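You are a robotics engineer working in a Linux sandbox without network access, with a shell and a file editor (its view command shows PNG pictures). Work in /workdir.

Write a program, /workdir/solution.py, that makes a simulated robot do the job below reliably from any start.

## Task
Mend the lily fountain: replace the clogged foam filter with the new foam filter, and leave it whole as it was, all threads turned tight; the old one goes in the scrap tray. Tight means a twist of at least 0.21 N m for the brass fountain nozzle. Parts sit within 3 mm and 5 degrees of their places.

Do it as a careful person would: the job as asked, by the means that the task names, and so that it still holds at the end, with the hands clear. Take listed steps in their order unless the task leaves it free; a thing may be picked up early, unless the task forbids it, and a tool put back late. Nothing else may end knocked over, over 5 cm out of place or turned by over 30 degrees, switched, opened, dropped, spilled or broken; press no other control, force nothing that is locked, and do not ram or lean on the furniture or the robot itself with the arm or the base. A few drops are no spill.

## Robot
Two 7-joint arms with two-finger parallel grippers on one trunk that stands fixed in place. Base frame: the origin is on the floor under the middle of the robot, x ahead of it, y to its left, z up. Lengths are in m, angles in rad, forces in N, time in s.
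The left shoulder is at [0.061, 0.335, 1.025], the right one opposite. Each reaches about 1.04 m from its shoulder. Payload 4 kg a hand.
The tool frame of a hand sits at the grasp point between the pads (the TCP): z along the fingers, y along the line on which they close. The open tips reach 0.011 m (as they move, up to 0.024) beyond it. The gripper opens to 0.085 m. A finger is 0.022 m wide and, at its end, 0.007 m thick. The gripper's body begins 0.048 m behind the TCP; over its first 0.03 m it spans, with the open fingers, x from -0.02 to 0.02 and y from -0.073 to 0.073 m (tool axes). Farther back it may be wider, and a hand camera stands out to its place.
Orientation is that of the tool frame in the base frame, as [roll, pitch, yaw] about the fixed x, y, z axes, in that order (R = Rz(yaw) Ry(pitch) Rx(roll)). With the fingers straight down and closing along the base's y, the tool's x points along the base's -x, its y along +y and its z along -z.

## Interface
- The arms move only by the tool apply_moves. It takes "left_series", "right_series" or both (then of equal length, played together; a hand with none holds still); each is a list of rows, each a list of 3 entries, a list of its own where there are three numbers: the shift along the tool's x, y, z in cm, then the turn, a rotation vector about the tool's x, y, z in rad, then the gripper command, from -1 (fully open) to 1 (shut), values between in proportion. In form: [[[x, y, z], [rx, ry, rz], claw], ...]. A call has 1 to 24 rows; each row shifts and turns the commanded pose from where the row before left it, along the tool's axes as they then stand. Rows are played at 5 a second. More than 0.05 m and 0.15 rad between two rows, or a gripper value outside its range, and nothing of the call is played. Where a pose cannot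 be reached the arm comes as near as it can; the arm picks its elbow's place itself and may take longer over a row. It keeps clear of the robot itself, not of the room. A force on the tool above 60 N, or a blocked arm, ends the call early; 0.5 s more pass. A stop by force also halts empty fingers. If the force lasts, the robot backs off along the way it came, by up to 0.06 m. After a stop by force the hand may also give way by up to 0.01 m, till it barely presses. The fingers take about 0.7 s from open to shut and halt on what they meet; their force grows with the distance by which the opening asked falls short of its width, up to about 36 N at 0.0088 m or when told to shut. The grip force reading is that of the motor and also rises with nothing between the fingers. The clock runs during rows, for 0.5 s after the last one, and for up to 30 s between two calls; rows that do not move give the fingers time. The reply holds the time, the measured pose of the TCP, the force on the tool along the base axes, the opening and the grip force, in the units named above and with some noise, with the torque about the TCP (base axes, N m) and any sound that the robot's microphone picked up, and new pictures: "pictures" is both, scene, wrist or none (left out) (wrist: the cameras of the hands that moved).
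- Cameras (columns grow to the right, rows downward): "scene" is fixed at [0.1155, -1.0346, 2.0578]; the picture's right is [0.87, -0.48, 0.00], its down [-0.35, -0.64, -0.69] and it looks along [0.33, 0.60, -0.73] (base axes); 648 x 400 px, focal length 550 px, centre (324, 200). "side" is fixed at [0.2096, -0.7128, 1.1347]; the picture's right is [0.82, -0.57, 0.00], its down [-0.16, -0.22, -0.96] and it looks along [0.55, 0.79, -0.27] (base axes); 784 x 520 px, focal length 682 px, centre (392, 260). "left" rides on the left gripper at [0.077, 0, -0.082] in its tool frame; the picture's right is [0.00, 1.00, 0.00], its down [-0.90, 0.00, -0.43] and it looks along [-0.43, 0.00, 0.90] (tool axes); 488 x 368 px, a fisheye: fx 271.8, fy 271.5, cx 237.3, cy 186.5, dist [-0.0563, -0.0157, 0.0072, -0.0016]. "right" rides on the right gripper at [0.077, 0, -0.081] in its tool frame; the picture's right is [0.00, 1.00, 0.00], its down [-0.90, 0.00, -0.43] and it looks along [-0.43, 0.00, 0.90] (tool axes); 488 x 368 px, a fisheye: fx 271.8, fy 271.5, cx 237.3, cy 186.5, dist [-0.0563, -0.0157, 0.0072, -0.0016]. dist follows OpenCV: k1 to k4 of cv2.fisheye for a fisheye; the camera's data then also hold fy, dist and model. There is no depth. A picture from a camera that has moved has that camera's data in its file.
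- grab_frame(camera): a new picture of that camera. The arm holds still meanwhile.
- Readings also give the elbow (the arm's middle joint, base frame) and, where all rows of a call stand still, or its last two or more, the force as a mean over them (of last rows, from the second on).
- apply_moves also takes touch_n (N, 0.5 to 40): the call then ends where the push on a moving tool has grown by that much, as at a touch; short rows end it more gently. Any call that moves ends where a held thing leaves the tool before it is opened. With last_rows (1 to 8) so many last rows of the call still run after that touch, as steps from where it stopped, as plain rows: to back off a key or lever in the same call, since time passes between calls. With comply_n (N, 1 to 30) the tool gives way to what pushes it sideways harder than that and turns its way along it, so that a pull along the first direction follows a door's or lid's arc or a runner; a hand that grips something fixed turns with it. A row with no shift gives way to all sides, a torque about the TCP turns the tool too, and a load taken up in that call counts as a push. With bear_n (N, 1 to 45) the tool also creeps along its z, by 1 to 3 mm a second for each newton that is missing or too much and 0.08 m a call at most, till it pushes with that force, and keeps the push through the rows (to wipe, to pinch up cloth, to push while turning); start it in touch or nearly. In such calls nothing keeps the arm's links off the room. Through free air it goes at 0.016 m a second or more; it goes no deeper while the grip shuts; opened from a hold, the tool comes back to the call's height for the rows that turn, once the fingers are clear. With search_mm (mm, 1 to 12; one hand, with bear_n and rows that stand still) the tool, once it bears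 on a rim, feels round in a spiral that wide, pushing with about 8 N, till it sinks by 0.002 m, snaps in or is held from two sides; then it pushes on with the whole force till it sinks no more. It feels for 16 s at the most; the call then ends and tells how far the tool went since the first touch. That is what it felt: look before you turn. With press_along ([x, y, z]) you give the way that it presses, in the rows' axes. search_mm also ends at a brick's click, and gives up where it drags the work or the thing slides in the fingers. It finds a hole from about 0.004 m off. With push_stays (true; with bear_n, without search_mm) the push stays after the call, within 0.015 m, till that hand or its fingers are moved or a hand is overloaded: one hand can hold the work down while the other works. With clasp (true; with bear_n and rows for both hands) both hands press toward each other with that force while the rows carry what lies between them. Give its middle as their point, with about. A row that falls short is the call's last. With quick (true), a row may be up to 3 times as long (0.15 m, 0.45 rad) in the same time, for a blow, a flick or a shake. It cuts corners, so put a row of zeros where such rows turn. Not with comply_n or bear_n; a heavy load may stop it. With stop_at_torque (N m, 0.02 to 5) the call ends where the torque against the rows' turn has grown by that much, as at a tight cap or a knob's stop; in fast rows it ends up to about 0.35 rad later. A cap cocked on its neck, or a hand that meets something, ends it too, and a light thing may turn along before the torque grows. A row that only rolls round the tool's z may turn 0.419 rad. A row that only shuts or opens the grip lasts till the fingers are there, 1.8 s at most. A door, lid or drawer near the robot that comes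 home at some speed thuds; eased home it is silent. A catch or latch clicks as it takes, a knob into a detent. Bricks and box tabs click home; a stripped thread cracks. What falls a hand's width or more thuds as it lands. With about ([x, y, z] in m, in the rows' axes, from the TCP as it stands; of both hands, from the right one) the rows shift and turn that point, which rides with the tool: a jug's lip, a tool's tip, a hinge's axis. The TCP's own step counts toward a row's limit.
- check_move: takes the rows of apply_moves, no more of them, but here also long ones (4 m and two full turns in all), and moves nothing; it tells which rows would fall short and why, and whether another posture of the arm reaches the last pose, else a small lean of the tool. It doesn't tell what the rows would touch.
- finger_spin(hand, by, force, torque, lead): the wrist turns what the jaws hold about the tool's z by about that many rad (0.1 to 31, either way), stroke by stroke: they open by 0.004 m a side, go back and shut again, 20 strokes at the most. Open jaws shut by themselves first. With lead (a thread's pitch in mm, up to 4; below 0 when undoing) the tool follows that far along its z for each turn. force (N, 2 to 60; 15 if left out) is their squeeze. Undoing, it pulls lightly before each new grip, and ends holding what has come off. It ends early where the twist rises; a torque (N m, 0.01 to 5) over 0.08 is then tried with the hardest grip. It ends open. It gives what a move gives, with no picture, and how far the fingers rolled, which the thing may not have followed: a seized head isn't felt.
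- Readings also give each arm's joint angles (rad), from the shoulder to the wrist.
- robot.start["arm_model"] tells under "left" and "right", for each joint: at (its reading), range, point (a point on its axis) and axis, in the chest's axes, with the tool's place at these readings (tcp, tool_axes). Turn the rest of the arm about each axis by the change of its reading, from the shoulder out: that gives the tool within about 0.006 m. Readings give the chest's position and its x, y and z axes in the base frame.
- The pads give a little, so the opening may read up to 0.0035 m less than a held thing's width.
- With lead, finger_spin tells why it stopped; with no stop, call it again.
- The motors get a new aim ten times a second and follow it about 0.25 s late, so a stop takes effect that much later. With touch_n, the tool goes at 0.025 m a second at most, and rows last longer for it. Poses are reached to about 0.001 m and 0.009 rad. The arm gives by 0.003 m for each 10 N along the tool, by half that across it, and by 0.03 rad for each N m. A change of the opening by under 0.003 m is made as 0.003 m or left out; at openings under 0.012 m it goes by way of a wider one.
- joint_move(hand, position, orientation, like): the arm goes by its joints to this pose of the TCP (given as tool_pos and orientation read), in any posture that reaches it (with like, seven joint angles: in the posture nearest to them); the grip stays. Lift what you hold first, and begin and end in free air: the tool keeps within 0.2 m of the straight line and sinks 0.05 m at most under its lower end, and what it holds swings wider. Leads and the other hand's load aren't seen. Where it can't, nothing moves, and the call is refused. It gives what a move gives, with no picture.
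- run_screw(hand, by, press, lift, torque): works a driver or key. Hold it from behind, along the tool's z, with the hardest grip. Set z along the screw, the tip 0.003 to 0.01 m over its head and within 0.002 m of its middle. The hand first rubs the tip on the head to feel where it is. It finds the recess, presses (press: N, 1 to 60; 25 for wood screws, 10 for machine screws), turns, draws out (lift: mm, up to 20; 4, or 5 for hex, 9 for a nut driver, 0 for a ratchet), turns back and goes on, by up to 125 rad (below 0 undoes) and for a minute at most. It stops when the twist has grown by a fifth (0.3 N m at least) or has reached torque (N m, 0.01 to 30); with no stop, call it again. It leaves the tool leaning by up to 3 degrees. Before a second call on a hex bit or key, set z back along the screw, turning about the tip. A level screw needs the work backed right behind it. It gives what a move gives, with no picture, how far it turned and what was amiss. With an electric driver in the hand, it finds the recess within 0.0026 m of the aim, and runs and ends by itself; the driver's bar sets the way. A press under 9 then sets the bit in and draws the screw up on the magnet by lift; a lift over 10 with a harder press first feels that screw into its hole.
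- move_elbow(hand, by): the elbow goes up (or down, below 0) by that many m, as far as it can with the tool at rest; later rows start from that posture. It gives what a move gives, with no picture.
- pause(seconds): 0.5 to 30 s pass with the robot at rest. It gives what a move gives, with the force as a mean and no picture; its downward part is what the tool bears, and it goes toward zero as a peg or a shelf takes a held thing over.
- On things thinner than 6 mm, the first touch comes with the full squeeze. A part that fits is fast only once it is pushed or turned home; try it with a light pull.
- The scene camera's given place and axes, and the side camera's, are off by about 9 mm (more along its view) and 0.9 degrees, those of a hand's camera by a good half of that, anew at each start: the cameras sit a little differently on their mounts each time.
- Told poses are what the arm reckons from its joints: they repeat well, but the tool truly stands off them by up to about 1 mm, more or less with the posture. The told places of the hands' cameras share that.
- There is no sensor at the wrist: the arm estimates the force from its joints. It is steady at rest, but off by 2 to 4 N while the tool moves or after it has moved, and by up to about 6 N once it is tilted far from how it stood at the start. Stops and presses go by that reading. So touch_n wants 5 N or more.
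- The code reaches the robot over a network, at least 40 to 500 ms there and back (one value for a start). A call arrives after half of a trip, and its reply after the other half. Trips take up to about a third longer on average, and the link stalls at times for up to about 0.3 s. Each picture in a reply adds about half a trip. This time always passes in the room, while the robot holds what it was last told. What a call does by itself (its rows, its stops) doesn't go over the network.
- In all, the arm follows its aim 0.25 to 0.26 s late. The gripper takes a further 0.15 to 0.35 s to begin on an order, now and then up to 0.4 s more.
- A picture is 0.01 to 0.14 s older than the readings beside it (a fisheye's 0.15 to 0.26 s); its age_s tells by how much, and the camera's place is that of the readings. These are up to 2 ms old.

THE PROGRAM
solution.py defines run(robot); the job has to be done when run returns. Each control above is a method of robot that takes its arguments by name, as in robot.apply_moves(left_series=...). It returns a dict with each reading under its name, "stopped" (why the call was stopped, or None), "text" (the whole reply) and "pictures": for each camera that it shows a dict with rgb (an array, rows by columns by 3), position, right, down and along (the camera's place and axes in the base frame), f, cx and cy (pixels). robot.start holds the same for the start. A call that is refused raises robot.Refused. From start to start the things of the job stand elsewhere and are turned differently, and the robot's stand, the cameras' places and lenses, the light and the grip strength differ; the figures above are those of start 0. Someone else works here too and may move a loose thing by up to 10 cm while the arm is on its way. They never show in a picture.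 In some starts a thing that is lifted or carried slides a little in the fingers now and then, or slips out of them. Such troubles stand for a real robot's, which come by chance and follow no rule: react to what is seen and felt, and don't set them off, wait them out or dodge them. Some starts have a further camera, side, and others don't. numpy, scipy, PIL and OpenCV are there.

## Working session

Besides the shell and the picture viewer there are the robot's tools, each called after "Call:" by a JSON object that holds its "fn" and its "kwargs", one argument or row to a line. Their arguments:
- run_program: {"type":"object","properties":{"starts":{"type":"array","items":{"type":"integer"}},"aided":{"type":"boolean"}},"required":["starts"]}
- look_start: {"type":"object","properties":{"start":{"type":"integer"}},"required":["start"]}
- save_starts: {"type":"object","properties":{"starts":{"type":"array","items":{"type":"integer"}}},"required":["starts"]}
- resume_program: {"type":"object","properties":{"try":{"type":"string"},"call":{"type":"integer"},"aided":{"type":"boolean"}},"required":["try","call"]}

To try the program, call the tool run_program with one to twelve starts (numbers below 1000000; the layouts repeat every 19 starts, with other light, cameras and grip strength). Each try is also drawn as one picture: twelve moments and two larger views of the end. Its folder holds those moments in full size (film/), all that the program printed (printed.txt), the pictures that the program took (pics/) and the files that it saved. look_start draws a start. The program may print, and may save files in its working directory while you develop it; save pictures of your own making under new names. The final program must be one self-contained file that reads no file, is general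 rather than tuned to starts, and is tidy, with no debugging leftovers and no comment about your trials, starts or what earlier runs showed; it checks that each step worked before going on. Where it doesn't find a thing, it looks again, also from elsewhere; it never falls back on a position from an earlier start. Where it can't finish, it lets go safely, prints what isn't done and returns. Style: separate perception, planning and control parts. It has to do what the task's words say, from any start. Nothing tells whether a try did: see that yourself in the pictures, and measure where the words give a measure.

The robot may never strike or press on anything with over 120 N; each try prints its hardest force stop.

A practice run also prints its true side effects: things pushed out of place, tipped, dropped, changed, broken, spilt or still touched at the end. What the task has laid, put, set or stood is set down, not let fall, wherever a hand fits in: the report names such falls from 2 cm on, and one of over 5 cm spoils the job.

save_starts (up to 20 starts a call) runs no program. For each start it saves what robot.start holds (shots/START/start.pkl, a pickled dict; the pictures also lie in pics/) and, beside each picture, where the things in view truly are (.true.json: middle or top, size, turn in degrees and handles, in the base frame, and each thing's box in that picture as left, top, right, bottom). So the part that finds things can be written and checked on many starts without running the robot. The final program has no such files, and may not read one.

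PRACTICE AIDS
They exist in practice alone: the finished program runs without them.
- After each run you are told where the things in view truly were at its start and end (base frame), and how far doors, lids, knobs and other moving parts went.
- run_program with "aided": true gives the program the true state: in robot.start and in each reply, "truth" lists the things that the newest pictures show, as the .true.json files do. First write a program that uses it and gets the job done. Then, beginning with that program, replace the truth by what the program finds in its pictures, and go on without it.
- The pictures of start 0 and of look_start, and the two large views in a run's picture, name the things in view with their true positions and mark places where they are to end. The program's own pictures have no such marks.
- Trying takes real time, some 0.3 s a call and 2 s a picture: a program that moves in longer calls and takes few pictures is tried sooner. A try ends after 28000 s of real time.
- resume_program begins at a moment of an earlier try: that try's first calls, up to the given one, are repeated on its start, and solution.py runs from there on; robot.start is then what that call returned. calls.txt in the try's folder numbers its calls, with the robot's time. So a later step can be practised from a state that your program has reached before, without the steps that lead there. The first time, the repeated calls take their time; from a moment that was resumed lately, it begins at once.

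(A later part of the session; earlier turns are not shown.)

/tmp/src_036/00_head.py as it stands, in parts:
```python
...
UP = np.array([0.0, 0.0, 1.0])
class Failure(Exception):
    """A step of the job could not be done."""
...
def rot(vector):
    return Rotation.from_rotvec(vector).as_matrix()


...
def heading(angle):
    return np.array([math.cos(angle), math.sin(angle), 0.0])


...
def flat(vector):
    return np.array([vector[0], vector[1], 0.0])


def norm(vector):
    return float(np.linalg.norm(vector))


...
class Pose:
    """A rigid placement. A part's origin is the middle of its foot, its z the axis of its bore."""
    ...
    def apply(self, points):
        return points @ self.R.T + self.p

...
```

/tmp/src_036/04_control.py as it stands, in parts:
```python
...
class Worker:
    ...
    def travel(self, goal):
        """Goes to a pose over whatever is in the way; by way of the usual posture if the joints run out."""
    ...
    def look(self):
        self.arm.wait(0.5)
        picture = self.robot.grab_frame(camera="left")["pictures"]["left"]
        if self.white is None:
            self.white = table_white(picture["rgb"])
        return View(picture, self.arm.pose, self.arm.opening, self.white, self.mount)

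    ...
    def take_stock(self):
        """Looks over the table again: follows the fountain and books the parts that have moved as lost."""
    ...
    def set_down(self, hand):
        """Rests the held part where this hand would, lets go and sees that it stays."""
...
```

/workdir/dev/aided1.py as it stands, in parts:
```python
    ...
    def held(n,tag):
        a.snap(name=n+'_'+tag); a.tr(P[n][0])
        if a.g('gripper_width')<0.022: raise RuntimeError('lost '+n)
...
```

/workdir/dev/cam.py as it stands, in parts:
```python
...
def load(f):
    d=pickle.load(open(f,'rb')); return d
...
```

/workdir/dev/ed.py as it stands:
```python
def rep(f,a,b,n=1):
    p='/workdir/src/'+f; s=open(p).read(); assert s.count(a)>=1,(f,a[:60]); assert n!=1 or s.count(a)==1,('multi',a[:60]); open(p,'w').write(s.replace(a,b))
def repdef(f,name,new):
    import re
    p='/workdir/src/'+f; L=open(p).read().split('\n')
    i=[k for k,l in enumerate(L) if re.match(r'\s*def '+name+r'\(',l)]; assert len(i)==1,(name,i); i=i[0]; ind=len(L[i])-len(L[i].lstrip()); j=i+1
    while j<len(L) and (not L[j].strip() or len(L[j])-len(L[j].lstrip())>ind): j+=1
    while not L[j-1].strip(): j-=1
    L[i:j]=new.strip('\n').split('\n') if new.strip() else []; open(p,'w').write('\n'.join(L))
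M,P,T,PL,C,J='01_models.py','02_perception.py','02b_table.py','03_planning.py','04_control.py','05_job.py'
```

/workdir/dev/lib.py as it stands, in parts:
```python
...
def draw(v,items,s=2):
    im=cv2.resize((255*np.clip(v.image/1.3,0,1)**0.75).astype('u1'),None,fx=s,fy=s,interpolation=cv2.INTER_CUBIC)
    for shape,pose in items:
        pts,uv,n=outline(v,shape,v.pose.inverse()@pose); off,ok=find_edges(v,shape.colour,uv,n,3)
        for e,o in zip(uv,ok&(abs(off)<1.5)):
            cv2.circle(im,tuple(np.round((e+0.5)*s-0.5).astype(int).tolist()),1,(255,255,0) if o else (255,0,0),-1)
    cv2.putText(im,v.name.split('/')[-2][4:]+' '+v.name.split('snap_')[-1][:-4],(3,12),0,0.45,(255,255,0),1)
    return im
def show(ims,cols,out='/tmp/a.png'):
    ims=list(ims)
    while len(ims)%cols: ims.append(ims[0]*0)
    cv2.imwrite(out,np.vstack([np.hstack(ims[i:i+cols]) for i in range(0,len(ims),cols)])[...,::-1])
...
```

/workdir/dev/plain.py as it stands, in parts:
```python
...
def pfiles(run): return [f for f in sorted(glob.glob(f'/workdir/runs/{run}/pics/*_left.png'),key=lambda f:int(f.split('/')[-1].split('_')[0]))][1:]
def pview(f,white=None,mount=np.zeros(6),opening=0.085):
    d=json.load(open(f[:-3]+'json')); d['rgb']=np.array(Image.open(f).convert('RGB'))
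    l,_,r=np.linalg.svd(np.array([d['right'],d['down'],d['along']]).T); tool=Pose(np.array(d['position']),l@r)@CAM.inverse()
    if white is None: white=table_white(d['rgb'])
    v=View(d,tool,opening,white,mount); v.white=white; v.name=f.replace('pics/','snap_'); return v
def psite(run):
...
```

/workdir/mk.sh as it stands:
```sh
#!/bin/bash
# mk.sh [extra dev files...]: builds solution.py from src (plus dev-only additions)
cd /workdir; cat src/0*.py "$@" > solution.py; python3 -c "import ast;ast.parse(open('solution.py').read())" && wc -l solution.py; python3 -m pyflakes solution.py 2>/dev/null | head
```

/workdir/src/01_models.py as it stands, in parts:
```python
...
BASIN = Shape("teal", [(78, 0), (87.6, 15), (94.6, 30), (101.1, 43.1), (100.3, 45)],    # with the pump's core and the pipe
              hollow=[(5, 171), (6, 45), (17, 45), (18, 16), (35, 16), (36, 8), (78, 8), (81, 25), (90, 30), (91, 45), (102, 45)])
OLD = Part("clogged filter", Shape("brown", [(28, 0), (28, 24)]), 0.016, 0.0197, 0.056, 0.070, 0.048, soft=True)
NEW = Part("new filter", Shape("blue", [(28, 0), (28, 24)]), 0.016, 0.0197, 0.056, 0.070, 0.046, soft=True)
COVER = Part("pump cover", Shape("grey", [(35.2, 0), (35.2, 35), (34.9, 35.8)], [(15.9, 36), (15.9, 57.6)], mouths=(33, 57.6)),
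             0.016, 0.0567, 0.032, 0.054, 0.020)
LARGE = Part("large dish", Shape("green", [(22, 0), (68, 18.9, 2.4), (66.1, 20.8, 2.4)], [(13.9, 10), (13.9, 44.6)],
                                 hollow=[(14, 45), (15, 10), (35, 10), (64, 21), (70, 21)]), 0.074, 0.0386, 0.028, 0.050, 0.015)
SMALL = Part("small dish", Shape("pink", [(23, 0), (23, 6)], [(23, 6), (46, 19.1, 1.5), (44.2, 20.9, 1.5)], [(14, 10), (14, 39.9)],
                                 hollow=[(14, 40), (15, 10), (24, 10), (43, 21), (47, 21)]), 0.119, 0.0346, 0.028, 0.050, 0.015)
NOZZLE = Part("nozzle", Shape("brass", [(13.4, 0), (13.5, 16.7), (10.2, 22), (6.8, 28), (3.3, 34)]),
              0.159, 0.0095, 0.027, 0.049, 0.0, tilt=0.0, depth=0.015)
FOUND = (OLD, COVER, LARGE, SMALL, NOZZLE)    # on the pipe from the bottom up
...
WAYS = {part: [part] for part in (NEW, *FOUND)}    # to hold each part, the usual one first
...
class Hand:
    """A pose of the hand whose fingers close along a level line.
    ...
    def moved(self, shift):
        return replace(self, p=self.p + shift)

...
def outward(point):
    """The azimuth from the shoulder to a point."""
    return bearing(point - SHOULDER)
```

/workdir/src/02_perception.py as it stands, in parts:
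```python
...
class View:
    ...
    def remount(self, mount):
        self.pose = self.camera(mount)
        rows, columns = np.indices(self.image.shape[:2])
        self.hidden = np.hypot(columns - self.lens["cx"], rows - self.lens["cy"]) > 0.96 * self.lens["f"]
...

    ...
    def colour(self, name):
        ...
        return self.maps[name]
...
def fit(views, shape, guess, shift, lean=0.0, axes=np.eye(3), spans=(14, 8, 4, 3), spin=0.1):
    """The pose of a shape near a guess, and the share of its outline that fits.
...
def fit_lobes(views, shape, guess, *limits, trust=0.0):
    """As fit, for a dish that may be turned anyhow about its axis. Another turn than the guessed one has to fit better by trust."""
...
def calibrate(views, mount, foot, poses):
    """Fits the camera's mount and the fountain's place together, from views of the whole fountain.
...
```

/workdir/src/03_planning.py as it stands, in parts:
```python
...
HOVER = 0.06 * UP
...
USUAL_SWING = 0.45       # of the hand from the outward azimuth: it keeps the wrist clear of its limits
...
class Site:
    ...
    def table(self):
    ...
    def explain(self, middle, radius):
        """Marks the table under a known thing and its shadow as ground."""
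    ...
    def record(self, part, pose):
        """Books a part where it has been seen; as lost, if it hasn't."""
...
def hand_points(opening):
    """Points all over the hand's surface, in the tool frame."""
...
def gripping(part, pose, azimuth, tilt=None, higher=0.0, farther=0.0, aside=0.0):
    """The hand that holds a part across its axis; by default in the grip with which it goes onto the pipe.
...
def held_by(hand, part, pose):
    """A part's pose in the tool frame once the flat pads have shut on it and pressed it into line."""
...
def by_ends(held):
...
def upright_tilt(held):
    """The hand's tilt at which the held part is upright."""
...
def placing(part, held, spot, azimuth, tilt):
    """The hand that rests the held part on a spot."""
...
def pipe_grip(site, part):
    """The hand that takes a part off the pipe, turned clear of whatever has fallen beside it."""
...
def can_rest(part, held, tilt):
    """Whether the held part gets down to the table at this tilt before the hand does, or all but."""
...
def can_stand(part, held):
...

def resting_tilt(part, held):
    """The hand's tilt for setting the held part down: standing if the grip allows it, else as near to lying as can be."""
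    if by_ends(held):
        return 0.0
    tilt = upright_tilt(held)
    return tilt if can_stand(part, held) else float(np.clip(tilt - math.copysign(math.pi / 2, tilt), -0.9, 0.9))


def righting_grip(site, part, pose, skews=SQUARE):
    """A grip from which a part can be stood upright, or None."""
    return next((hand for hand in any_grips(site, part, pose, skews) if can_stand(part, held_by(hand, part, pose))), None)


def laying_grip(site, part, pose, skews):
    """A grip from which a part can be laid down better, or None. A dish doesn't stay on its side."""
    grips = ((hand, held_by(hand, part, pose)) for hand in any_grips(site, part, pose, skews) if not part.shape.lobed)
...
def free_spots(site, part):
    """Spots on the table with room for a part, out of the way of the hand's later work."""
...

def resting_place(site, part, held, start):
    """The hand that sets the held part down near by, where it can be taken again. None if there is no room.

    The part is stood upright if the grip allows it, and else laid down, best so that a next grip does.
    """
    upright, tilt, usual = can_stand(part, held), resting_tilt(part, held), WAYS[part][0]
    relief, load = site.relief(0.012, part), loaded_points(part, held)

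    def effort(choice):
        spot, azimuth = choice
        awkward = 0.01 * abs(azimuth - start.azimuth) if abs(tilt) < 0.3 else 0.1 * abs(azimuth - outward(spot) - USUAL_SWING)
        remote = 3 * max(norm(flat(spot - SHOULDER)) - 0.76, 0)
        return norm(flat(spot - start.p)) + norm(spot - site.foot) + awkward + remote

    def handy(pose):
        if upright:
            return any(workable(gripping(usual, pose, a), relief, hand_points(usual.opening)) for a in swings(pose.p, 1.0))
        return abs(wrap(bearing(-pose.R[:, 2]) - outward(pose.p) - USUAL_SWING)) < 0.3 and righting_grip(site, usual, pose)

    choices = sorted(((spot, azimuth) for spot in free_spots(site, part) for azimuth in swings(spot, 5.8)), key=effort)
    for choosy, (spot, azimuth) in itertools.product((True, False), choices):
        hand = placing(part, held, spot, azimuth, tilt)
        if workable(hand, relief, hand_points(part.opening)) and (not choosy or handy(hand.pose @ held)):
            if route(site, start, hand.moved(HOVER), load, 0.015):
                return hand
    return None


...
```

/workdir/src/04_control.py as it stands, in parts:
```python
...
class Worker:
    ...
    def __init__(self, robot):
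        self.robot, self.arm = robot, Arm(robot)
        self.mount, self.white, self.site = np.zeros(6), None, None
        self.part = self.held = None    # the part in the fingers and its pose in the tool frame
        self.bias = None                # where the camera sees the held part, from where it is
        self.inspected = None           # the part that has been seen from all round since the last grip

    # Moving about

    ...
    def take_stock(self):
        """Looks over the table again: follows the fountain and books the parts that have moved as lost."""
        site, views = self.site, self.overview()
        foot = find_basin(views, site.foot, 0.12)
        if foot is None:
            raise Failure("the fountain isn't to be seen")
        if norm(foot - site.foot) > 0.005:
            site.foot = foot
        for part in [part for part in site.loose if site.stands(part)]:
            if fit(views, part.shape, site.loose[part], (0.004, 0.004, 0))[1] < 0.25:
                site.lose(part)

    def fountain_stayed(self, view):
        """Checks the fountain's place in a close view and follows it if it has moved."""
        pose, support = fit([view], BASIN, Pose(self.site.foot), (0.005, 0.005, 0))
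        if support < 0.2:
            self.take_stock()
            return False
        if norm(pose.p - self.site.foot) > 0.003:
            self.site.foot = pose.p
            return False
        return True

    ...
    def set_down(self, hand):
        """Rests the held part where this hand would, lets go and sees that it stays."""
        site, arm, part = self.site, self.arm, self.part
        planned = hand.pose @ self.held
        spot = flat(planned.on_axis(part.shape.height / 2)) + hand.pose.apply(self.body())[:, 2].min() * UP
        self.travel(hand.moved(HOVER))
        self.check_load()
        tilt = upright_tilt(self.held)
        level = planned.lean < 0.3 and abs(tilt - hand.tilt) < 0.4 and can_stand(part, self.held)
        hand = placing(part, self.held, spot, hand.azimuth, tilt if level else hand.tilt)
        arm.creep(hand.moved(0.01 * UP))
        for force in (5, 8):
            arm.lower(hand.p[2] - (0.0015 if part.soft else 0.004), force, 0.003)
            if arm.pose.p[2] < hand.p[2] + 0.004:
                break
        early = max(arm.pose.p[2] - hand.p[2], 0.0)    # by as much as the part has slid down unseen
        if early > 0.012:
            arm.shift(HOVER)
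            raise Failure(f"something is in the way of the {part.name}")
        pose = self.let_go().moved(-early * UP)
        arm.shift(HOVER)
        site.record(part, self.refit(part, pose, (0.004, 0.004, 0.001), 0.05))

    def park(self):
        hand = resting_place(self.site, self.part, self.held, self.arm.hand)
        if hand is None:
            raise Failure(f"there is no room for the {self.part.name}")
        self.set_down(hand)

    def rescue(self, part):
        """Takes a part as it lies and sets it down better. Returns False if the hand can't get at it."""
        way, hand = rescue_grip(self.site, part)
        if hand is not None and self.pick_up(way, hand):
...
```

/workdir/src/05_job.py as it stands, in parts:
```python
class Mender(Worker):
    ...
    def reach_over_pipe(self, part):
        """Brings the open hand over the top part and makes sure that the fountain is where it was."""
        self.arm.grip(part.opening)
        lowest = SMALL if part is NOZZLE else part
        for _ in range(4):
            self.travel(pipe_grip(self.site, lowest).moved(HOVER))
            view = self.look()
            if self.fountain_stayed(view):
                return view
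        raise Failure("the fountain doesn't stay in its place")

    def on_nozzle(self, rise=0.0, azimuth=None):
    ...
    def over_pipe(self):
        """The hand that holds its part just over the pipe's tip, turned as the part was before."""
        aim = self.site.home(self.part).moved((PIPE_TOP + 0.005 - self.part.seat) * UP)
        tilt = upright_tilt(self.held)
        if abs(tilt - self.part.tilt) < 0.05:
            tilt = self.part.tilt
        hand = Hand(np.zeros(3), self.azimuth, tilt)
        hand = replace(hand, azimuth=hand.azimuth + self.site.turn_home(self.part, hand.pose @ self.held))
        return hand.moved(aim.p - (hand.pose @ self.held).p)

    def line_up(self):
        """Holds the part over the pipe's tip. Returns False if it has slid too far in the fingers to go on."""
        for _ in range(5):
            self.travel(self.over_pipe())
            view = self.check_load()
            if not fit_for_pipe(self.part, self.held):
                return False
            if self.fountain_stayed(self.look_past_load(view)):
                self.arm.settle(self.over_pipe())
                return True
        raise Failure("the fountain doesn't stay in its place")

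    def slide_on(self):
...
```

```bash
cd /workdir; sed -n 268,310p src/02_perception.py; cat >> dev/plain.py <<'E'
def psite2(run):
    """as psite, with the nozzle views too"""
    s,w,mount,F=psite(run); V=[pview(f,w,mount) for f in F[:6]]+[pview(f,w,mount,NOZZLE.opening) for f in F[6:10]]
    foot=s.foot; poses={p:fit_lobes(V[:6],p.shape,Pose(foot+p.seat*UP),0.002)[0] for p in FOUND[2:]}
    for _ in range(2):
        mount,foot,poses,sup=calibrate(V,mount,foot,poses)
        for v in V: v.remount(mount)
    s.foot=foot
    return s,w,mount,F
E
cat > dev/stay.py <<'E'
exec(open('/workdir/dev/plain.py').read())
def one(run):
    s,w,mount,F=psite2(run); out=[]; az=outward(s.foot)+USUAL_SWING
    for f in F[10:]:
        d=json.load(open(f[:-3]+'json')); v=None
        c=np.array(d['position']); 
        if norm(flat(c-s.foot))>0.14 or c[2]>1.05: continue
        v=pview(f,w,mount,0.05)
        if norm(flat(v.tool.p-s.foot))>0.012: continue
        pose,sup=fit([v],BASIN,Pose(s.foot),(0.005,0.005,0))
        e=(pose.p-s.foot)@rot(az*UP)
        out.append((int(f.split('/')[-1].split('_')[0]),v.tool.p[2]-s.table,math.acos(-v.tool.R[2,2]),e[0],e[1],sup))
    return s.foot,w,mount,out
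if __name__=='__main__':
    from multiprocessing import Pool
    runs=sorted(x.split('/')[-1] for x in glob.glob('/workdir/runs/03[568]_start*'))
    with Pool(2) as P: R=P.map(one,runs)
    pickle.dump(dict(zip(runs,R)),open('/tmp/stay.pkl','wb'))
    for r,x in zip(runs,R):
        big=[o for o in x[3] if math.hypot(o[3],o[4])>0.002]
        print(r[-3:],len(x[3]),' '.join(f'#{o[0]}(z{o[1]*1000:.0f} t{o[2]:.1f} {o[3]*1000:+.1f},{o[4]*1000:+.1f} s{o[5]:.2f})' for o in big))
E
time python3 dev/stay.py
```

```text
        for a, b in itertools.product(first.patches(colour), second.patches(colour)):
            s, t = np.linalg.lstsq(np.c_[a, -b], second.pose.p - first.pose.p, rcond=None)[0]
            p, q = first.pose.p + s * a, second.pose.p + t * b
            if a @ b < 0.995 and min(s, t) > 0.05 and norm(p - q) < 0.025:
                points.append((p + q) / 2)
    return points


def find_fountain(views):
    """Roughly where the middle of the whole fountain's foot is, or None."""
    def layout(foot):
        return [(view, shape, view.pose.inverse() @ Pose(foot + seat * UP)) for view in views
                for shape, seat in ((BASIN, 0.0), (LARGE.shape, LARGE.seat), (SMALL.shape, SMALL.seat))]

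    best, best_support = None, 0.2
    for point in crossings(views, SMALL.shape.colour)[:12]:
        guess = point - (SMALL.seat + 0.02) * UP
        shift, support = refine(lambda x: layout(guess + x), [0.02] * 3, (12, 8, 4))
        if support > best_support:
            best, best_support = guess + shift, support
    return best


def calibrate(views, mount, foot, poses):
    """Fits the camera's mount and the fountain's place together, from views of the whole fountain.

    Returns the mount, the foot, the poses of the given parts and the share of the outlines that fits.
    """
    def placed(x):
        return {part: Pose(foot + x[6:9] + part.seat * UP, pose.R @ rot(turn * part.shape.lobed * UP))
                for (part, pose), turn in zip(poses.items(), x[9:])}

    def layout(x):
        things = [(BASIN, Pose(foot + x[6:9]))] + [(part.shape, pose) for part, pose in placed(x).items()]
        cameras = [view.camera(mount + x[:6]).inverse() for view in views]
        return [(view, shape, camera @ pose) for view, camera in zip(views, cameras) for shape, pose in things]

    x, support = refine(layout, [0.005] * 3 + [0.01] * 3 + [0.01] * 3 + [0.1] * len(poses), (16, 10, 6, 4, 3))
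    return mount + x[:6], foot + x[6:9], placed(x), support

369 33 
370 33 
371 31 
372 31 
373 32 
374 33 
375 33 
376 39 
377 31 
378 33 
379 35 
380 35 
381 32 
382 31 
383 31 
384 31 
385 33 #151(z222 t0.7 +2.6,+0.0 s0.88) #196(z203 t0.7 +2.4,-0.1 s0.87) #232(z201 t0.7 +2.1,-0.1 s0.89) #319(z220 t0.8 +2.5,-0.2 s0.89)
386 31 
387 32 
388 33 
389 33 
390 31 
391 37 
392 34 
393 32 #162(z77 t0.8 +5.8,+5.4 s0.33)
394 21 #168(z78 t0.7 +8.2,+7.8 s0.35) #187(z101 t0.8 +4.6,+3.3 s0.62) #190(z100 t0.8 +4.7,+3.2 s0.68) #198(z203 t0.7 +2.0,+0.0 s0.94) #249(z100 t0.7 +4.3,+3.0 s0.61) #252(z101 t0.7 +4.5,+3.3 s0.64) #290(z117 t0.8 +5.1,+1.5 s0.55)
395 31 
396 32 #173(z77 t0.8 +1.2,+2.1 s0.32)
397 33 
398 34 
399 31 
400 33 
401 31 
402 31 
403 34 #225(z201 t0.8 +2.1,+0.5 s0.90)
404 33 #165(z77 t0.8 +4.2,+4.2 s0.39) #191(z204 t0.7 +2.2,-0.1 s0.94) #227(z202 t0.7 +2.1,-0.3 s0.93)
real	2m11.762s
user	3m51.091s
sys	0m2.210s
```

```bash
cd /workdir; cat > /tmp/q.py <<'E'
exec(open('/workdir/dev/plain.py').read())
D=pickle.load(open('/tmp/stay.pkl','rb')); run='038_start394'; foot,w,mount,out=D[run]
print([(o[0],round(o[1]*1000),round(o[3]*1000,1),round(o[4]*1000,1),round(float(o[5]),2)) for o in out])
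ims=[]
for n in (187,249):
    v=pview(f'/workdir/runs/{run}/pics/{n}_left.png',w,mount,0.07)
    pose,sup=fit([v],BASIN,Pose(foot),(0.005,0.005,0))
    a=draw(v,[(BASIN,Pose(foot))],1); b=draw(v,[(BASIN,pose)],1); c=np.repeat((255*v.colour('teal'))[...,None],3,2).astype('u1')
    ims+=[a,b,c]
show(ims,3)
A=np.array([o for r in D for o in D[r][3]])
for lo,hi in((0.06,0.09),(0.09,0.11),(0.11,0.15),(0.15,0.19),(0.19,0.25)):
    B=A[(A[:,1]>lo)&(A[:,1]<hi)&(A[:,2]>0.5)]; print(lo,len(B),'mean',B[:,3:5].mean(0)*1000,'sd',B[:,3:5].std(0)*1000,'sup pct',np.percentile(B[:,5],[0,5,50]).round(2).tolist())
E
python3 /tmp/q.py
```

```text
[(48, 182, np.float64(0.2), np.float64(0.0), 0.7), (112, 218, np.float64(0.0), np.float64(0.1), 0.28), (118, 158, np.float64(0.2), np.float64(-0.1), 0.35), (121, 218, np.float64(0.5), np.float64(-0.2), 0.29), (136, 178, np.float64(0.0), np.float64(-0.1), 0.29), (144, 117, np.float64(-0.0), np.float64(-0.0), 0.27), (148, 220, np.float64(1.4), np.float64(-0.3), 0.93), (162, 137, np.float64(1.4), np.float64(0.8), 0.47), (168, 78, np.float64(8.2), np.float64(7.8), 0.35), (173, 238, np.float64(1.3), np.float64(-0.3), 0.93), (187, 101, np.float64(4.6), np.float64(3.3), 0.62), (190, 100, np.float64(4.7), np.float64(3.2), 0.68), (198, 203, np.float64(2.0), np.float64(0.0), 0.94), (233, 201, np.float64(1.6), np.float64(-0.2), 0.94), (236, 200, np.float64(1.8), np.float64(-0.1), 0.94), (249, 100, np.float64(4.3), np.float64(3.0), 0.61), (252, 101, np.float64(4.5), np.float64(3.3), 0.64), (286, 182, np.float64(0.0), np.float64(0.4), 0.95), (290, 117, np.float64(5.1), np.float64(1.5), 0.55), (294, 57, np.float64(1.0), np.float64(0.7), 0.08), (300, 210, np.float64(1.6), np.float64(-0.3), 0.93)]
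0.06 37 mean [1.  0.7] sd [1.6 1.6] sup pct [0.32, 0.34, 0.47]
0.09 75 mean [0.5 0.3] sd [1.  0.7] sup pct [0.35, 0.4, 0.56]
0.11 112 mean [0.3 0.1] sd [0.6 0.3] sup pct [0.27, 0.39, 0.75]
0.15 109 mean [-0.1  0. ] sd [0.3 0.2] sup pct [0.29, 0.33, 0.39]
0.19 369 mean [ 0.4 -0. ] sd [0.8 0.2] sup pct [0.28, 0.31, 0.92]
```

View /tmp/a.png

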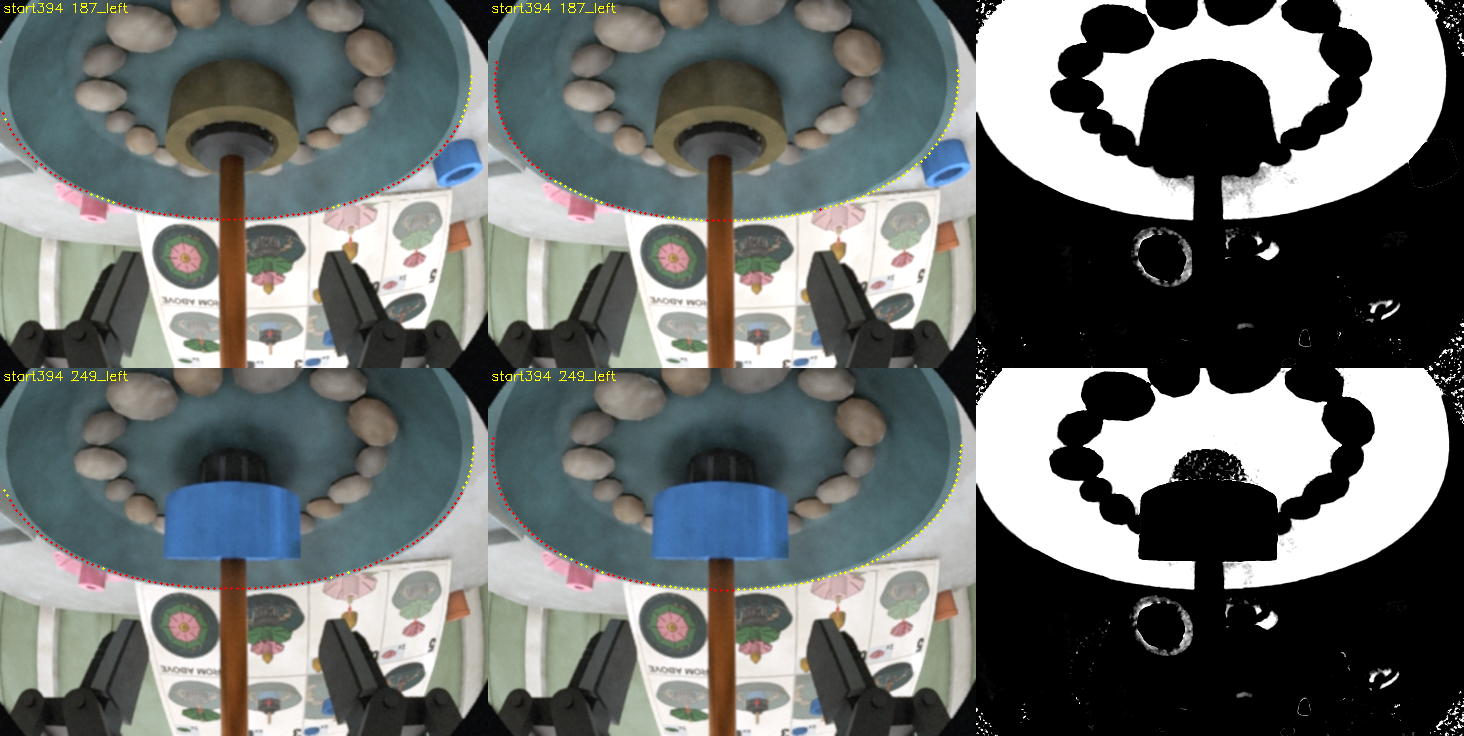

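```bash
cd /workdir; cat > dev/stay2.py <<'E'
exec(open('/workdir/dev/plain.py').read())
D=pickle.load(open('/tmp/stay.pkl','rb'))
def one(run):
    foot,w,mount,out=D[run]; az=outward(foot)+USUAL_SWING; rows=[]
    for o in out:
        if o[2]<0.5 and o[1]<0.2 or o[1]<0.09: continue
        v=pview(f'/workdir/runs/{run}/pics/{o[0]}_left.png',w,mount,0.05); r=[o[0],o[1]]
        for sz in (0.0,0.001,0.002):
            pose,sup=fit([v],BASIN,Pose(foot),(0.005,0.005,sz)); r+=[norm(flat(pose.p-foot)),sup]
        for sh in (0.005*heading(az),0.005*heading(az+1.57)):
            pose,sup=fit([v],BASIN,Pose(foot+sh),(0.005,0.005,0.001)); r+=[norm(flat(pose.p-foot-sh))]
        rows.append(r)
    F=pfiles(run); ov=[]
    high=[f for f in F if json.load(open(f[:-3]+'json'))['position'][2]>1.13]
    for i in range(0,min(len(high),9)-2,3):
        V=[pview(f,w,mount,0.05) for f in high[i:i+3]]
        pose,sup=fit(V,BASIN,Pose(foot+(0.008,-0.008,0)),(0.02,0.02,0)); ov.append((*((pose.p-foot)[:2]*1000).round(1).tolist(),round(float(sup),2)))
    return rows,ov
if __name__=='__main__':
    from multiprocessing import Pool
    runs=[r for r in D if r[-3:] in '385 393 394 396 403 404 376 373 387 391 370 398'.split()]
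    with Pool(2) as P: R=P.map(one,runs)
    for r,(rows,ov) in zip(runs,R):
        A=np.array(rows); print(r[-3:],'max off',(A[:,[2,4,6]].max(0)*1000),'min sup',A[:,[3,5,7]].min(0).round(2).tolist(),'5mm seen as',np.percentile(A[:,8],[0,50])*1000,np.percentile(A[:,9],[0,50])*1000,'over',ov)
E
time python3 dev/stay2.py
```

```text
multiprocessing.pool.RemoteTraceback: 
"""
Traceback (most recent call last):
  File "/workdir/dev/stay2.py", line 7, in one
    v=pview(f'/workdir/runs/{run}/pics/{o[0]}_left.png',w,mount,0.05); r=[o[0],o[1]]
  File "<string>", line 8, in pview
FileNotFoundError: [Errno 2] No such file or directory: '/workdir/runs/035_start370/pics/98_left.json'
"""

The above exception was the direct cause of the following exception:

Traceback (most recent call last):
  File "/workdir/dev/stay2.py", line 22, in <module>
    with Pool(2) as P: R=P.map(one,runs)
                         ~~~~~^^^^^^^^^^
FileNotFoundError: [Errno 2] No such file or directory: '/workdir/runs/035_start370/pics/98_left.json'

real	0m8.286s
user	0m13.774s
sys	0m0.269s
```

```bash
cd /workdir; sed -i 's/{o\[0\]}_left/{o[0]:03d}_left/' dev/stay2.py; time python3 dev/stay2.py
```

```text
370 max off [1.1 1.  1. ] min sup [0.34, 0.34, 0.34] 5mm seen as [4.1 4.6] [4.6 4.8] over [(-0.3, -0.0, 0.6), (-0.9, 0.1, 0.84), (-0.5, 0.6, 0.38)]
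373 max off [1.5 1.5 1.5] min sup [0.39, 0.39, 0.39] 5mm seen as [3.5 4.2] [4.9 5.3] over [(-0.4, -0.4, 0.68), (-0.2, -0.7, 0.69), (0.8, -1.3, 0.66)]
376 max off [1.7 1.1 1.1] min sup [0.41, 0.41, 0.41] 5mm seen as [3.8 4.3] [4.5 4.9] over [(-0.7, -0.1, 0.7), (-0.3, -0.7, 0.71), (-0.1, -0.7, 0.91)]
385 max off [2.6 1.4 1.4] min sup [0.35, 0.35, 0.35] 5mm seen as [3.7 4.1] [4.7 4.9] over [(-0.1, -0.6, 0.66), (-0.4, -0.6, 0.88)]
387 max off [1. 1. 1.] min sup [0.36, 0.36, 0.36] 5mm seen as [4.1 4.5] [4.7 5. ] over [(-0.2, 0.0, 0.68), (-0.3, -0.4, 0.83), (-0.2, -0.3, 0.84)]
391 max off [1. 1. 1.] min sup [0.32, 0.32, 0.32] 5mm seen as [4.6 5.1] [5.2 5.3] over [(-0.1, 0.2, 0.69), (-0.8, 0.3, 0.85)]
393 max off [1.1 0.9 0.9] min sup [0.29, 0.29, 0.29] 5mm seen as [4.1 4.6] [4.7 4.9] over [(0.0, 0.0, 0.68)]
394 max off [5.7 1.5 1.5] min sup [0.27, 0.28, 0.28] 5mm seen as [3.5 3.7] [4.9 5.3] over [(-0.1, 0.0, 0.66), (-0.2, 0.1, 0.87), (-0.0, 0.1, 0.85)]
396 max off [1.2 0.8 0.8] min sup [0.31, 0.31, 0.31] 5mm seen as [4.2 4.7] [4.8 5. ] over [(-0.1, -0.2, 0.75), (-0.6, -0.1, 0.78), (-1.0, -0.1, 0.75)]
398 max off [0.8 0.8 0.8] min sup [0.35, 0.35, 0.35] 5mm seen as [4.3 4.7] [4.6 5. ] over [(-0.2, -0.2, 0.73), (-0.2, -0.5, 0.93), (-0.4, -0.5, 0.94)]
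403 max off [2.1 0.9 0.9] min sup [0.35, 0.35, 0.35] 5mm seen as [4.1 4.7] [4.3 4.7] over [(0.2, -0.1, 0.67)]
404 max off [2.2 1.4 1.3] min sup [0.32, 0.32, 0.32] 5mm seen as [3.6 4.2] [4.8 5.1] over [(-0.1, -0.2, 0.71)]
real	0m8.766s
user	0m16.427s
sys	0m0.245s
```

```bash
cd /workdir; cat > /tmp/q.py <<'E'
exec(open('/workdir/dev/plain.py').read())
run='038_start394'
s,w,mount,F=psite2(run)
s.stack=[]
for p,xy in ((COVER,(0.479,-0.3)),(LARGE,(0.579,0.4)),(SMALL,(0.699,-0.1)),(NOZZLE,(0.501,0.282))): s.record(p,Pose(np.array([*xy,s.table])))
s.explain(np.array([0.654,0.25,s.table]),0.028)
s.loose[OLD]=Pose(np.array([0.577,-0.183,s.table+0.004]))
pickle.dump((s.foot,),open('/tmp/x.pkl','wb'))
lying=Pose(np.array([0.507,0.198,s.table+0.028]),rot([0,math.pi/2,0])); lying=lying.moved(-0.012*lying.R[:,2])
for tilt in (-0.65,-0.62,-0.68):
  for hold in [(0,0,0),(0,0.003,0),(0.003,0.003,0)]:
    hand=gripping(NEW,lying,math.pi,tilt,*hold); held=held_by(hand,NEW,lying); t=upright_tilt(held)
    h=placing(NEW,held,np.zeros(3),0,t); low=(h.pose@held).apply(NEW.shape.points)[:,2].min(); hl=h.pose.apply(hand_points(NEW.opening))[:,2].min()
    t0=time.time(); r=resting_place(s,NEW,held,hand.moved(0.015*UP))
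    print(tilt,hold,f'upright {t:.2f} can_stand',can_stand(NEW,held),f'part low {low*1000:.1f} hand low {hl*1000:.1f}', None if r is None else (r.p*1000,round(r.azimuth,2),round(r.tilt,2)),f'{time.time()-t0:.1f}s',len(free_spots(s,NEW)))
E
python3 /tmp/q.py
```

```text
-0.65 (0, 0, 0) upright -2.22 can_stand False part low 147.6 hand low 0.0 (array([477. , 198.8, 773.2]), np.float64(0.39), -0.65) 0.4s 836
-0.65 (0, 0.003, 0) upright -2.22 can_stand False part low 149.4 hand low 0.0 (array([478.6, 199.4, 775.6]), np.float64(0.39), -0.65) 0.5s 836
-0.65 (0.003, 0.003, 0) upright -2.22 can_stand False part low 146.4 hand low 0.0 (array([475.9, 198.3, 775.6]), np.float64(0.39), -0.65) 0.5s 836
-0.62 (0, 0, 0) upright -2.19 can_stand False part low 143.2 hand low 0.0 (array([476.8, 198.7, 773.4]), np.float64(0.39), -0.62) 0.5s 836
-0.62 (0, 0.003, 0) upright -2.19 can_stand False part low 144.9 hand low 0.0 (array([498.3, 199.7, 775.8]), np.float64(0.15), -0.62) 0.4s 836
-0.62 (0.003, 0.003, 0) upright -2.19 can_stand False part low 141.9 hand low 0.0 (array([495.3, 199.3, 775.8]), np.float64(0.15), -0.62) 0.4s 836
-0.68 (0, 0, 0) upright -2.25 can_stand False part low 151.9 hand low 0.0 (array([477.1, 198.8, 773.1]), np.float64(0.39), -0.68) 0.5s 836
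-0.68 (0, 0.003, 0) upright -2.25 can_stand False part low 153.8 hand low 0.0 (array([478.9, 199.5, 775.4]), np.float64(0.39), -0.68) 0.5s 836
-0.68 (0.003, 0.003, 0) upright -2.25 can_stand False part low 150.8 hand low 0.0 (array([476.1, 198.4, 775.4]), np.float64(0.39), -0.68) 0.5s 836
```

```bash
cd /workdir; sed -i 's/rot(\[0,math.pi\/2,0\])/rot([0,-math.pi\/2,0])/' /tmp/q.py; python3 /tmp/q.py; cat >> /tmp/q.py <<'E'
print()
def V(n,op): return pview(f'/workdir/runs/{run}/pics/{n}_left.png',w,mount,op)
v=V(319,0.07); pose,sup=fit([v],NEW.shape,lying,(0.004,0.004,0.0005),(0.03,0.03,0.1)); print(pose.p*1000,pose.R[:,2].round(2).tolist(),sup)
hand=Hand(v.tool.p,math.pi+0.03,-0.65); held=held_by(hand,NEW,pose); print(held.p*1000,upright_tilt(held),can_stand(NEW,held))
for part in (NEW,COVER,SMALL,LARGE,NOZZLE):
  o=[]
  for t in np.arange(-0.94,0.95,0.104):
    pose=Pose(np.zeros(3)); hand=gripping(part,pose,0,t); held=held_by(hand,part,pose); h=placing(part,held,np.zeros(3),0,t)
    o.append(f"{t:.2f}:{int(can_stand(part,held))}{h.pose.apply(hand_points(part.opening))[:,2].min()*1000:.0f}")
  print(part.name,*o[:3],*o[-4:])
E
python3 /tmp/q.py | tail -8
```

```text
-0.65 (0, 0, 0) upright 0.92 can_stand False part low 5.9 hand low 0.0 (array([507.9, 199.7, 773.2]), np.float64(3.16), -0.65) 0.4s 836
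-0.65 (0, 0.003, 0) upright 0.92 can_stand False part low 4.1 hand low 0.0 (array([506.1, 199.7, 775.6]), np.float64(3.16), -0.65) 0.4s 836
-0.65 (0.003, 0.003, 0) upright 0.92 can_stand True part low 1.1 hand low 0.0 None 3.9s 836
-0.62 (0, 0, 0) upright 0.95 can_stand False part low 9.7 hand low 0.0 (array([508.1, 199.7, 773.4]), np.float64(3.16), -0.62) 0.4s 836
-0.62 (0, 0.003, 0) upright 0.95 can_stand False part low 7.9 hand low 0.0 (array([506.3, 199.7, 775.8]), np.float64(3.16), -0.62) 0.4s 836
-0.62 (0.003, 0.003, 0) upright 0.95 can_stand False part low 4.9 hand low 0.0 (array([503.3, 199.6, 775.8]), np.float64(3.16), -0.62) 0.4s 836
-0.68 (0, 0, 0) upright 0.89 can_stand True part low 2.1 hand low 0.0 None 3.9s 836
-0.68 (0, 0.003, 0) upright 0.89 can_stand True part low 0.2 hand low 0.0 None 3.9s 836
-0.68 (0.003, 0.003, 0) upright 0.89 can_stand True part low 0.0 hand low 2.8 (array([472.5, 177.3, 768.6]), np.float64(0.35), 0.89) 0.3s 836

[520.9 198.2 767.5] [-1.0, -0.01, -0.0] 0.16
[ 9.2 -0.  14.7] 0.9238838435500157 False
new filter -0.94:16 -0.84:16 -0.73:16 0.62:17 0.72:17 0.83:16 0.93:00
pump cover -0.94:141 -0.84:141 -0.73:141 0.62:141 0.72:141 0.83:141 0.93:130
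small dish -0.94:119 -0.84:118 -0.73:118 0.62:118 0.72:118 0.83:118 0.93:18
large dish -0.94:123 -0.84:122 -0.73:122 0.62:122 0.72:122 0.83:122 0.93:112
nozzle -0.94:02 -0.84:02 -0.73:02 0.62:02 0.72:02 0.83:02 0.93:00
```

```bash
cd /workdir; rm -rf /tmp/src_038; cp -r src /tmp/src_038; python3 - <<'E'
exec(open('/workdir/dev/ed.py').read())
repdef(PL,'resting_tilt','''
def resting_tilt(part, held):
    """The hand's tilt for setting the held part down: standing if the grip allows it, else as near to lying as can be.

    It is eased where the camera would come down on the table.
    """
    if by_ends(held):
        return 0.0
    tilt = upright_tilt(held)
    if not can_stand(part, held):
        tilt = float(np.clip(tilt - math.copysign(math.pi / 2, tilt), -0.9, 0.9))
    while tilt > 0.5 and placing(part, held, np.zeros(3), 0.0, tilt).pose.apply(hand_points(part.opening))[:, 2].min() < 0.0015:
        tilt -= 0.02
    return tilt
''')
rep(PL,'''def resting_place(site, part, held, start):
    """The hand that sets the held part down near by, where it can be taken again. None if there is no room.

    The part is stood upright if the grip allows it, and else laid down, best so that a next grip does.
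    """
    upright, tilt, usual = can_stand(part, held), resting_tilt(part, held), WAYS[part][0]
''','''def resting_place(site, part, held, start, tilt):
    """The hand with this tilt that sets the held part down near by, where it can be taken again. None if there is no room.

    A part that can't be stood upright from this grip is best laid so that it can from the next.
    """
    upright, usual = can_stand(part, held), WAYS[part][0]
''')
repdef(C,'park','''
    def park(self):
        """Sets the held part on the table; with the fingers straight down if there is no room for a better way."""
        for tilt in (resting_tilt(self.part, self.held), 0.0):
            hand = resting_place(self.site, self.part, self.held, self.arm.hand, tilt)
            if hand is not None:
                return self.set_down(hand)
        raise Failure(f"there is no room for the {self.part.name}")
''')
rep(C,"""        tilt = upright_tilt(self.held)
        level = planned.lean""","""        tilt = resting_tilt(part, self.held)
        level = planned.lean""")
repdef(C,'fountain_stayed','''
    def fountain_stayed(self, view):
        """Checks the fountain's place in a close view. In doubt it is found anew from high up, which the next check trusts."""
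        pose, support = fit([view], BASIN, Pose(self.site.foot), (0.005, 0.005, 0.001))
        stayed = self.found_anew or support > 0.2 and norm(flat(pose.p - self.site.foot)) < 0.003
        if not stayed:
            self.take_stock()
        self.found_anew = not stayed
        return stayed
''')
rep(C,"        if norm(foot - site.foot) > 0.005:\n","        if norm(foot - site.foot) > 0.0025:\n")
rep(C,"""since the last grip
""","""since the last grip
        self.found_anew = False         # whether the fountain has been since its last check
""")
rep(C,"""        self.found_anew = False         # whether the fountain has been since its last check""","""        self.found_anew = False         # whether the last check of the fountain's place had to look from high up""")
rep(J,"""        for _ in range(4):
            self.travel(pipe_grip(self.site, lowest).moved(HOVER))
            view = self.look()
            if self.fountain_stayed(view):
                return view
        raise Failure("the fountain doesn't stay in its place")
""","""        while True:
            self.travel(pipe_grip(self.site, lowest).moved(HOVER))
            view = self.look()
            if self.fountain_stayed(view):
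                return view
""")
rep(J,"""        for _ in range(5):
            self.travel(self.over_pipe())""","""        while True:
            self.travel(self.over_pipe())""")
rep(J,"""                return True
        raise Failure("the fountain doesn't stay in its place")
""","""                return True
""")
E
./mk.sh; python3 - <<'E'
s=open('/tmp/q.py').read().replace("hand.moved(0.015*UP))","hand.moved(0.015*UP),resting_tilt(NEW,held))").split("\nprint()\n")[0]
open('/tmp/q2.py','w').write(s)
E
python3 /tmp/q2.py; python3 - <<'E'
import glob, json, numpy as np, os
for r in ('398','396'):
  fs=sorted(glob.glob(f'/workdir/runs/038_start{r}/pics/*_left.png'), key=lambda f:int(os.path.basename(f).split('_')[0]))
  print(r,[int(os.path.basename(f).split('_')[0]) for f in fs if json.load(open(f[:-4]+'.json'))['position'][2]>1.13])
E
```

```text
1918 solution.py
-0.65 (0, 0, 0) upright 0.92 can_stand False part low 5.9 hand low 0.0 (array([507.9, 199.7, 773.2]), np.float64(3.16), -0.65) 0.4s 836
-0.65 (0, 0.003, 0) upright 0.92 can_stand False part low 4.1 hand low 0.0 (array([506.1, 199.7, 775.6]), np.float64(3.16), -0.65) 0.4s 836
-0.65 (0.003, 0.003, 0) upright 0.92 can_stand True part low 1.1 hand low 0.0 (array([472.6, 177.3, 769.1]), np.float64(0.35), 0.9) 0.3s 836
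-0.62 (0, 0, 0) upright 0.95 can_stand False part low 9.7 hand low 0.0 (array([508.1, 199.7, 773.4]), np.float64(3.16), -0.62) 0.4s 836
-0.62 (0, 0.003, 0) upright 0.95 can_stand False part low 7.9 hand low 0.0 (array([506.3, 199.7, 775.8]), np.float64(3.16), -0.62) 0.4s 836
-0.62 (0.003, 0.003, 0) upright 0.95 can_stand False part low 4.9 hand low 0.0 (array([503.3, 199.6, 775.8]), np.float64(3.16), -0.62) 0.4s 836
-0.68 (0, 0, 0) upright 0.89 can_stand True part low 2.1 hand low 0.0 (array([475.1, 178.2, 765. ]), np.float64(0.35), 0.85) 0.3s 836
-0.68 (0, 0.003, 0) upright 0.89 can_stand True part low 0.2 hand low 0.0 (array([472.7, 177.4, 766.3]), np.float64(0.35), 0.87) 0.3s 836
-0.68 (0.003, 0.003, 0) upright 0.89 can_stand True part low 0.0 hand low 2.8 (array([472.5, 177.3, 768.6]), np.float64(0.35), 0.89) 0.4s 836
398 [0, 10, 14, 17, 252, 255, 259, 262, 265, 268]
396 [0, 5, 8, 12, 318, 321, 324, 411, 414, 417, 448, 452, 455, 514, 517, 520]
```

```bash
cd /workdir; python3 - <<'E'
exec(open('/workdir/dev/ed.py').read())
repdef(PL,'resting_tilt','''
def resting_tilt(part, held):
    """The hand's tilt for setting the held part down: standing, or all but, if the grip allows it; else as near to lying as can be.

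    It is eased where the camera would come down on the table.
    """
    if by_ends(held):
        return 0.0
    tilt = upright_tilt(held)
    if not (can_stand(part, held) or can_rest(part, held, 0.9 * tilt)):
        tilt -= math.copysign(math.pi / 2, tilt)
    tilt = float(np.clip(tilt, -0.9, 0.9))
    while tilt > 0.5 and placing(part, held, np.zeros(3), 0.0, tilt).pose.apply(hand_points(part.opening))[:, 2].min() < 0.0015:
        tilt -= 0.02
    return tilt
''')
rep(PL,"    upright, usual = can_stand(part, held), WAYS[part][0]\n","    upright, usual = (Hand(start.p, 0.0, tilt).pose @ held).lean < 0.3, WAYS[part][0]\n")
rep(C," and abs(tilt - hand.tilt) < 0.4 and can_stand(part, self.held)\n"," and abs(tilt - hand.tilt) < 0.4\n")
E
./mk.sh; python3 /tmp/q2.py;  python3 - <<'E'
import cv2, numpy as np, glob, os
ims=[]
for r,ends,k in (('398',252,4),('396',448,8)):
    fs=sorted(glob.glob(f'/workdir/runs/038_start{r}/pics/*_left.png'), key=lambda f:int(os.path.basename(f).split('_')[0]))
    ns=[int(os.path.basename(f).split('_')[0]) for f in fs]; i=ns.index(ends)
    for n,f in list(zip(ns,fs))[i-k+1:i+1]:
        im=cv2.imread(f); cv2.putText(im,f'{r} {n}',(10,30),0,1,(0,255,255),2); ims.append(cv2.resize(im,None,fx=0.8,fy=0.8,interpolation=cv2.INTER_AREA))
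cv2.imwrite('/tmp/v.png', np.vstack([np.hstack(ims[i:i+4]) for i in range(0,12,4)]))
E
```

```text
1919 solution.py
-0.65 (0, 0, 0) upright 0.92 can_stand False part low 5.9 hand low 0.0 (array([475.2, 178.3, 765.5]), np.float64(0.35), 0.86) 0.3s 836
-0.65 (0, 0.003, 0) upright 0.92 can_stand False part low 4.1 hand low 0.0 (array([472.8, 177.4, 766.8]), np.float64(0.35), 0.88) 0.3s 836
-0.65 (0.003, 0.003, 0) upright 0.92 can_stand True part low 1.1 hand low 0.0 (array([472.6, 177.3, 769.1]), np.float64(0.35), 0.9) 0.3s 836
-0.62 (0, 0, 0) upright 0.95 can_stand False part low 9.7 hand low 0.0 (array([475.5, 178.4, 766.3]), np.float64(0.35), 0.86) 0.3s 836
-0.62 (0, 0.003, 0) upright 0.95 can_stand False part low 7.9 hand low 0.0 (array([473. , 177.5, 767.6]), np.float64(0.35), 0.88) 0.3s 836
-0.62 (0.003, 0.003, 0) upright 0.95 can_stand False part low 4.9 hand low 0.0 (array([472.9, 177.5, 769.9]), np.float64(0.35), 0.9) 0.3s 836
-0.68 (0, 0, 0) upright 0.89 can_stand True part low 2.1 hand low 0.0 (array([475.1, 178.2, 765. ]), np.float64(0.35), 0.85) 0.3s 836
-0.68 (0, 0.003, 0) upright 0.89 can_stand True part low 0.2 hand low 0.0 (array([472.7, 177.4, 766.3]), np.float64(0.35), 0.87) 0.3s 836
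-0.68 (0.003, 0.003, 0) upright 0.89 can_stand True part low 0.0 hand low 2.8 (array([472.5, 177.3, 768.6]), np.float64(0.35), 0.89) 0.4s 836
```

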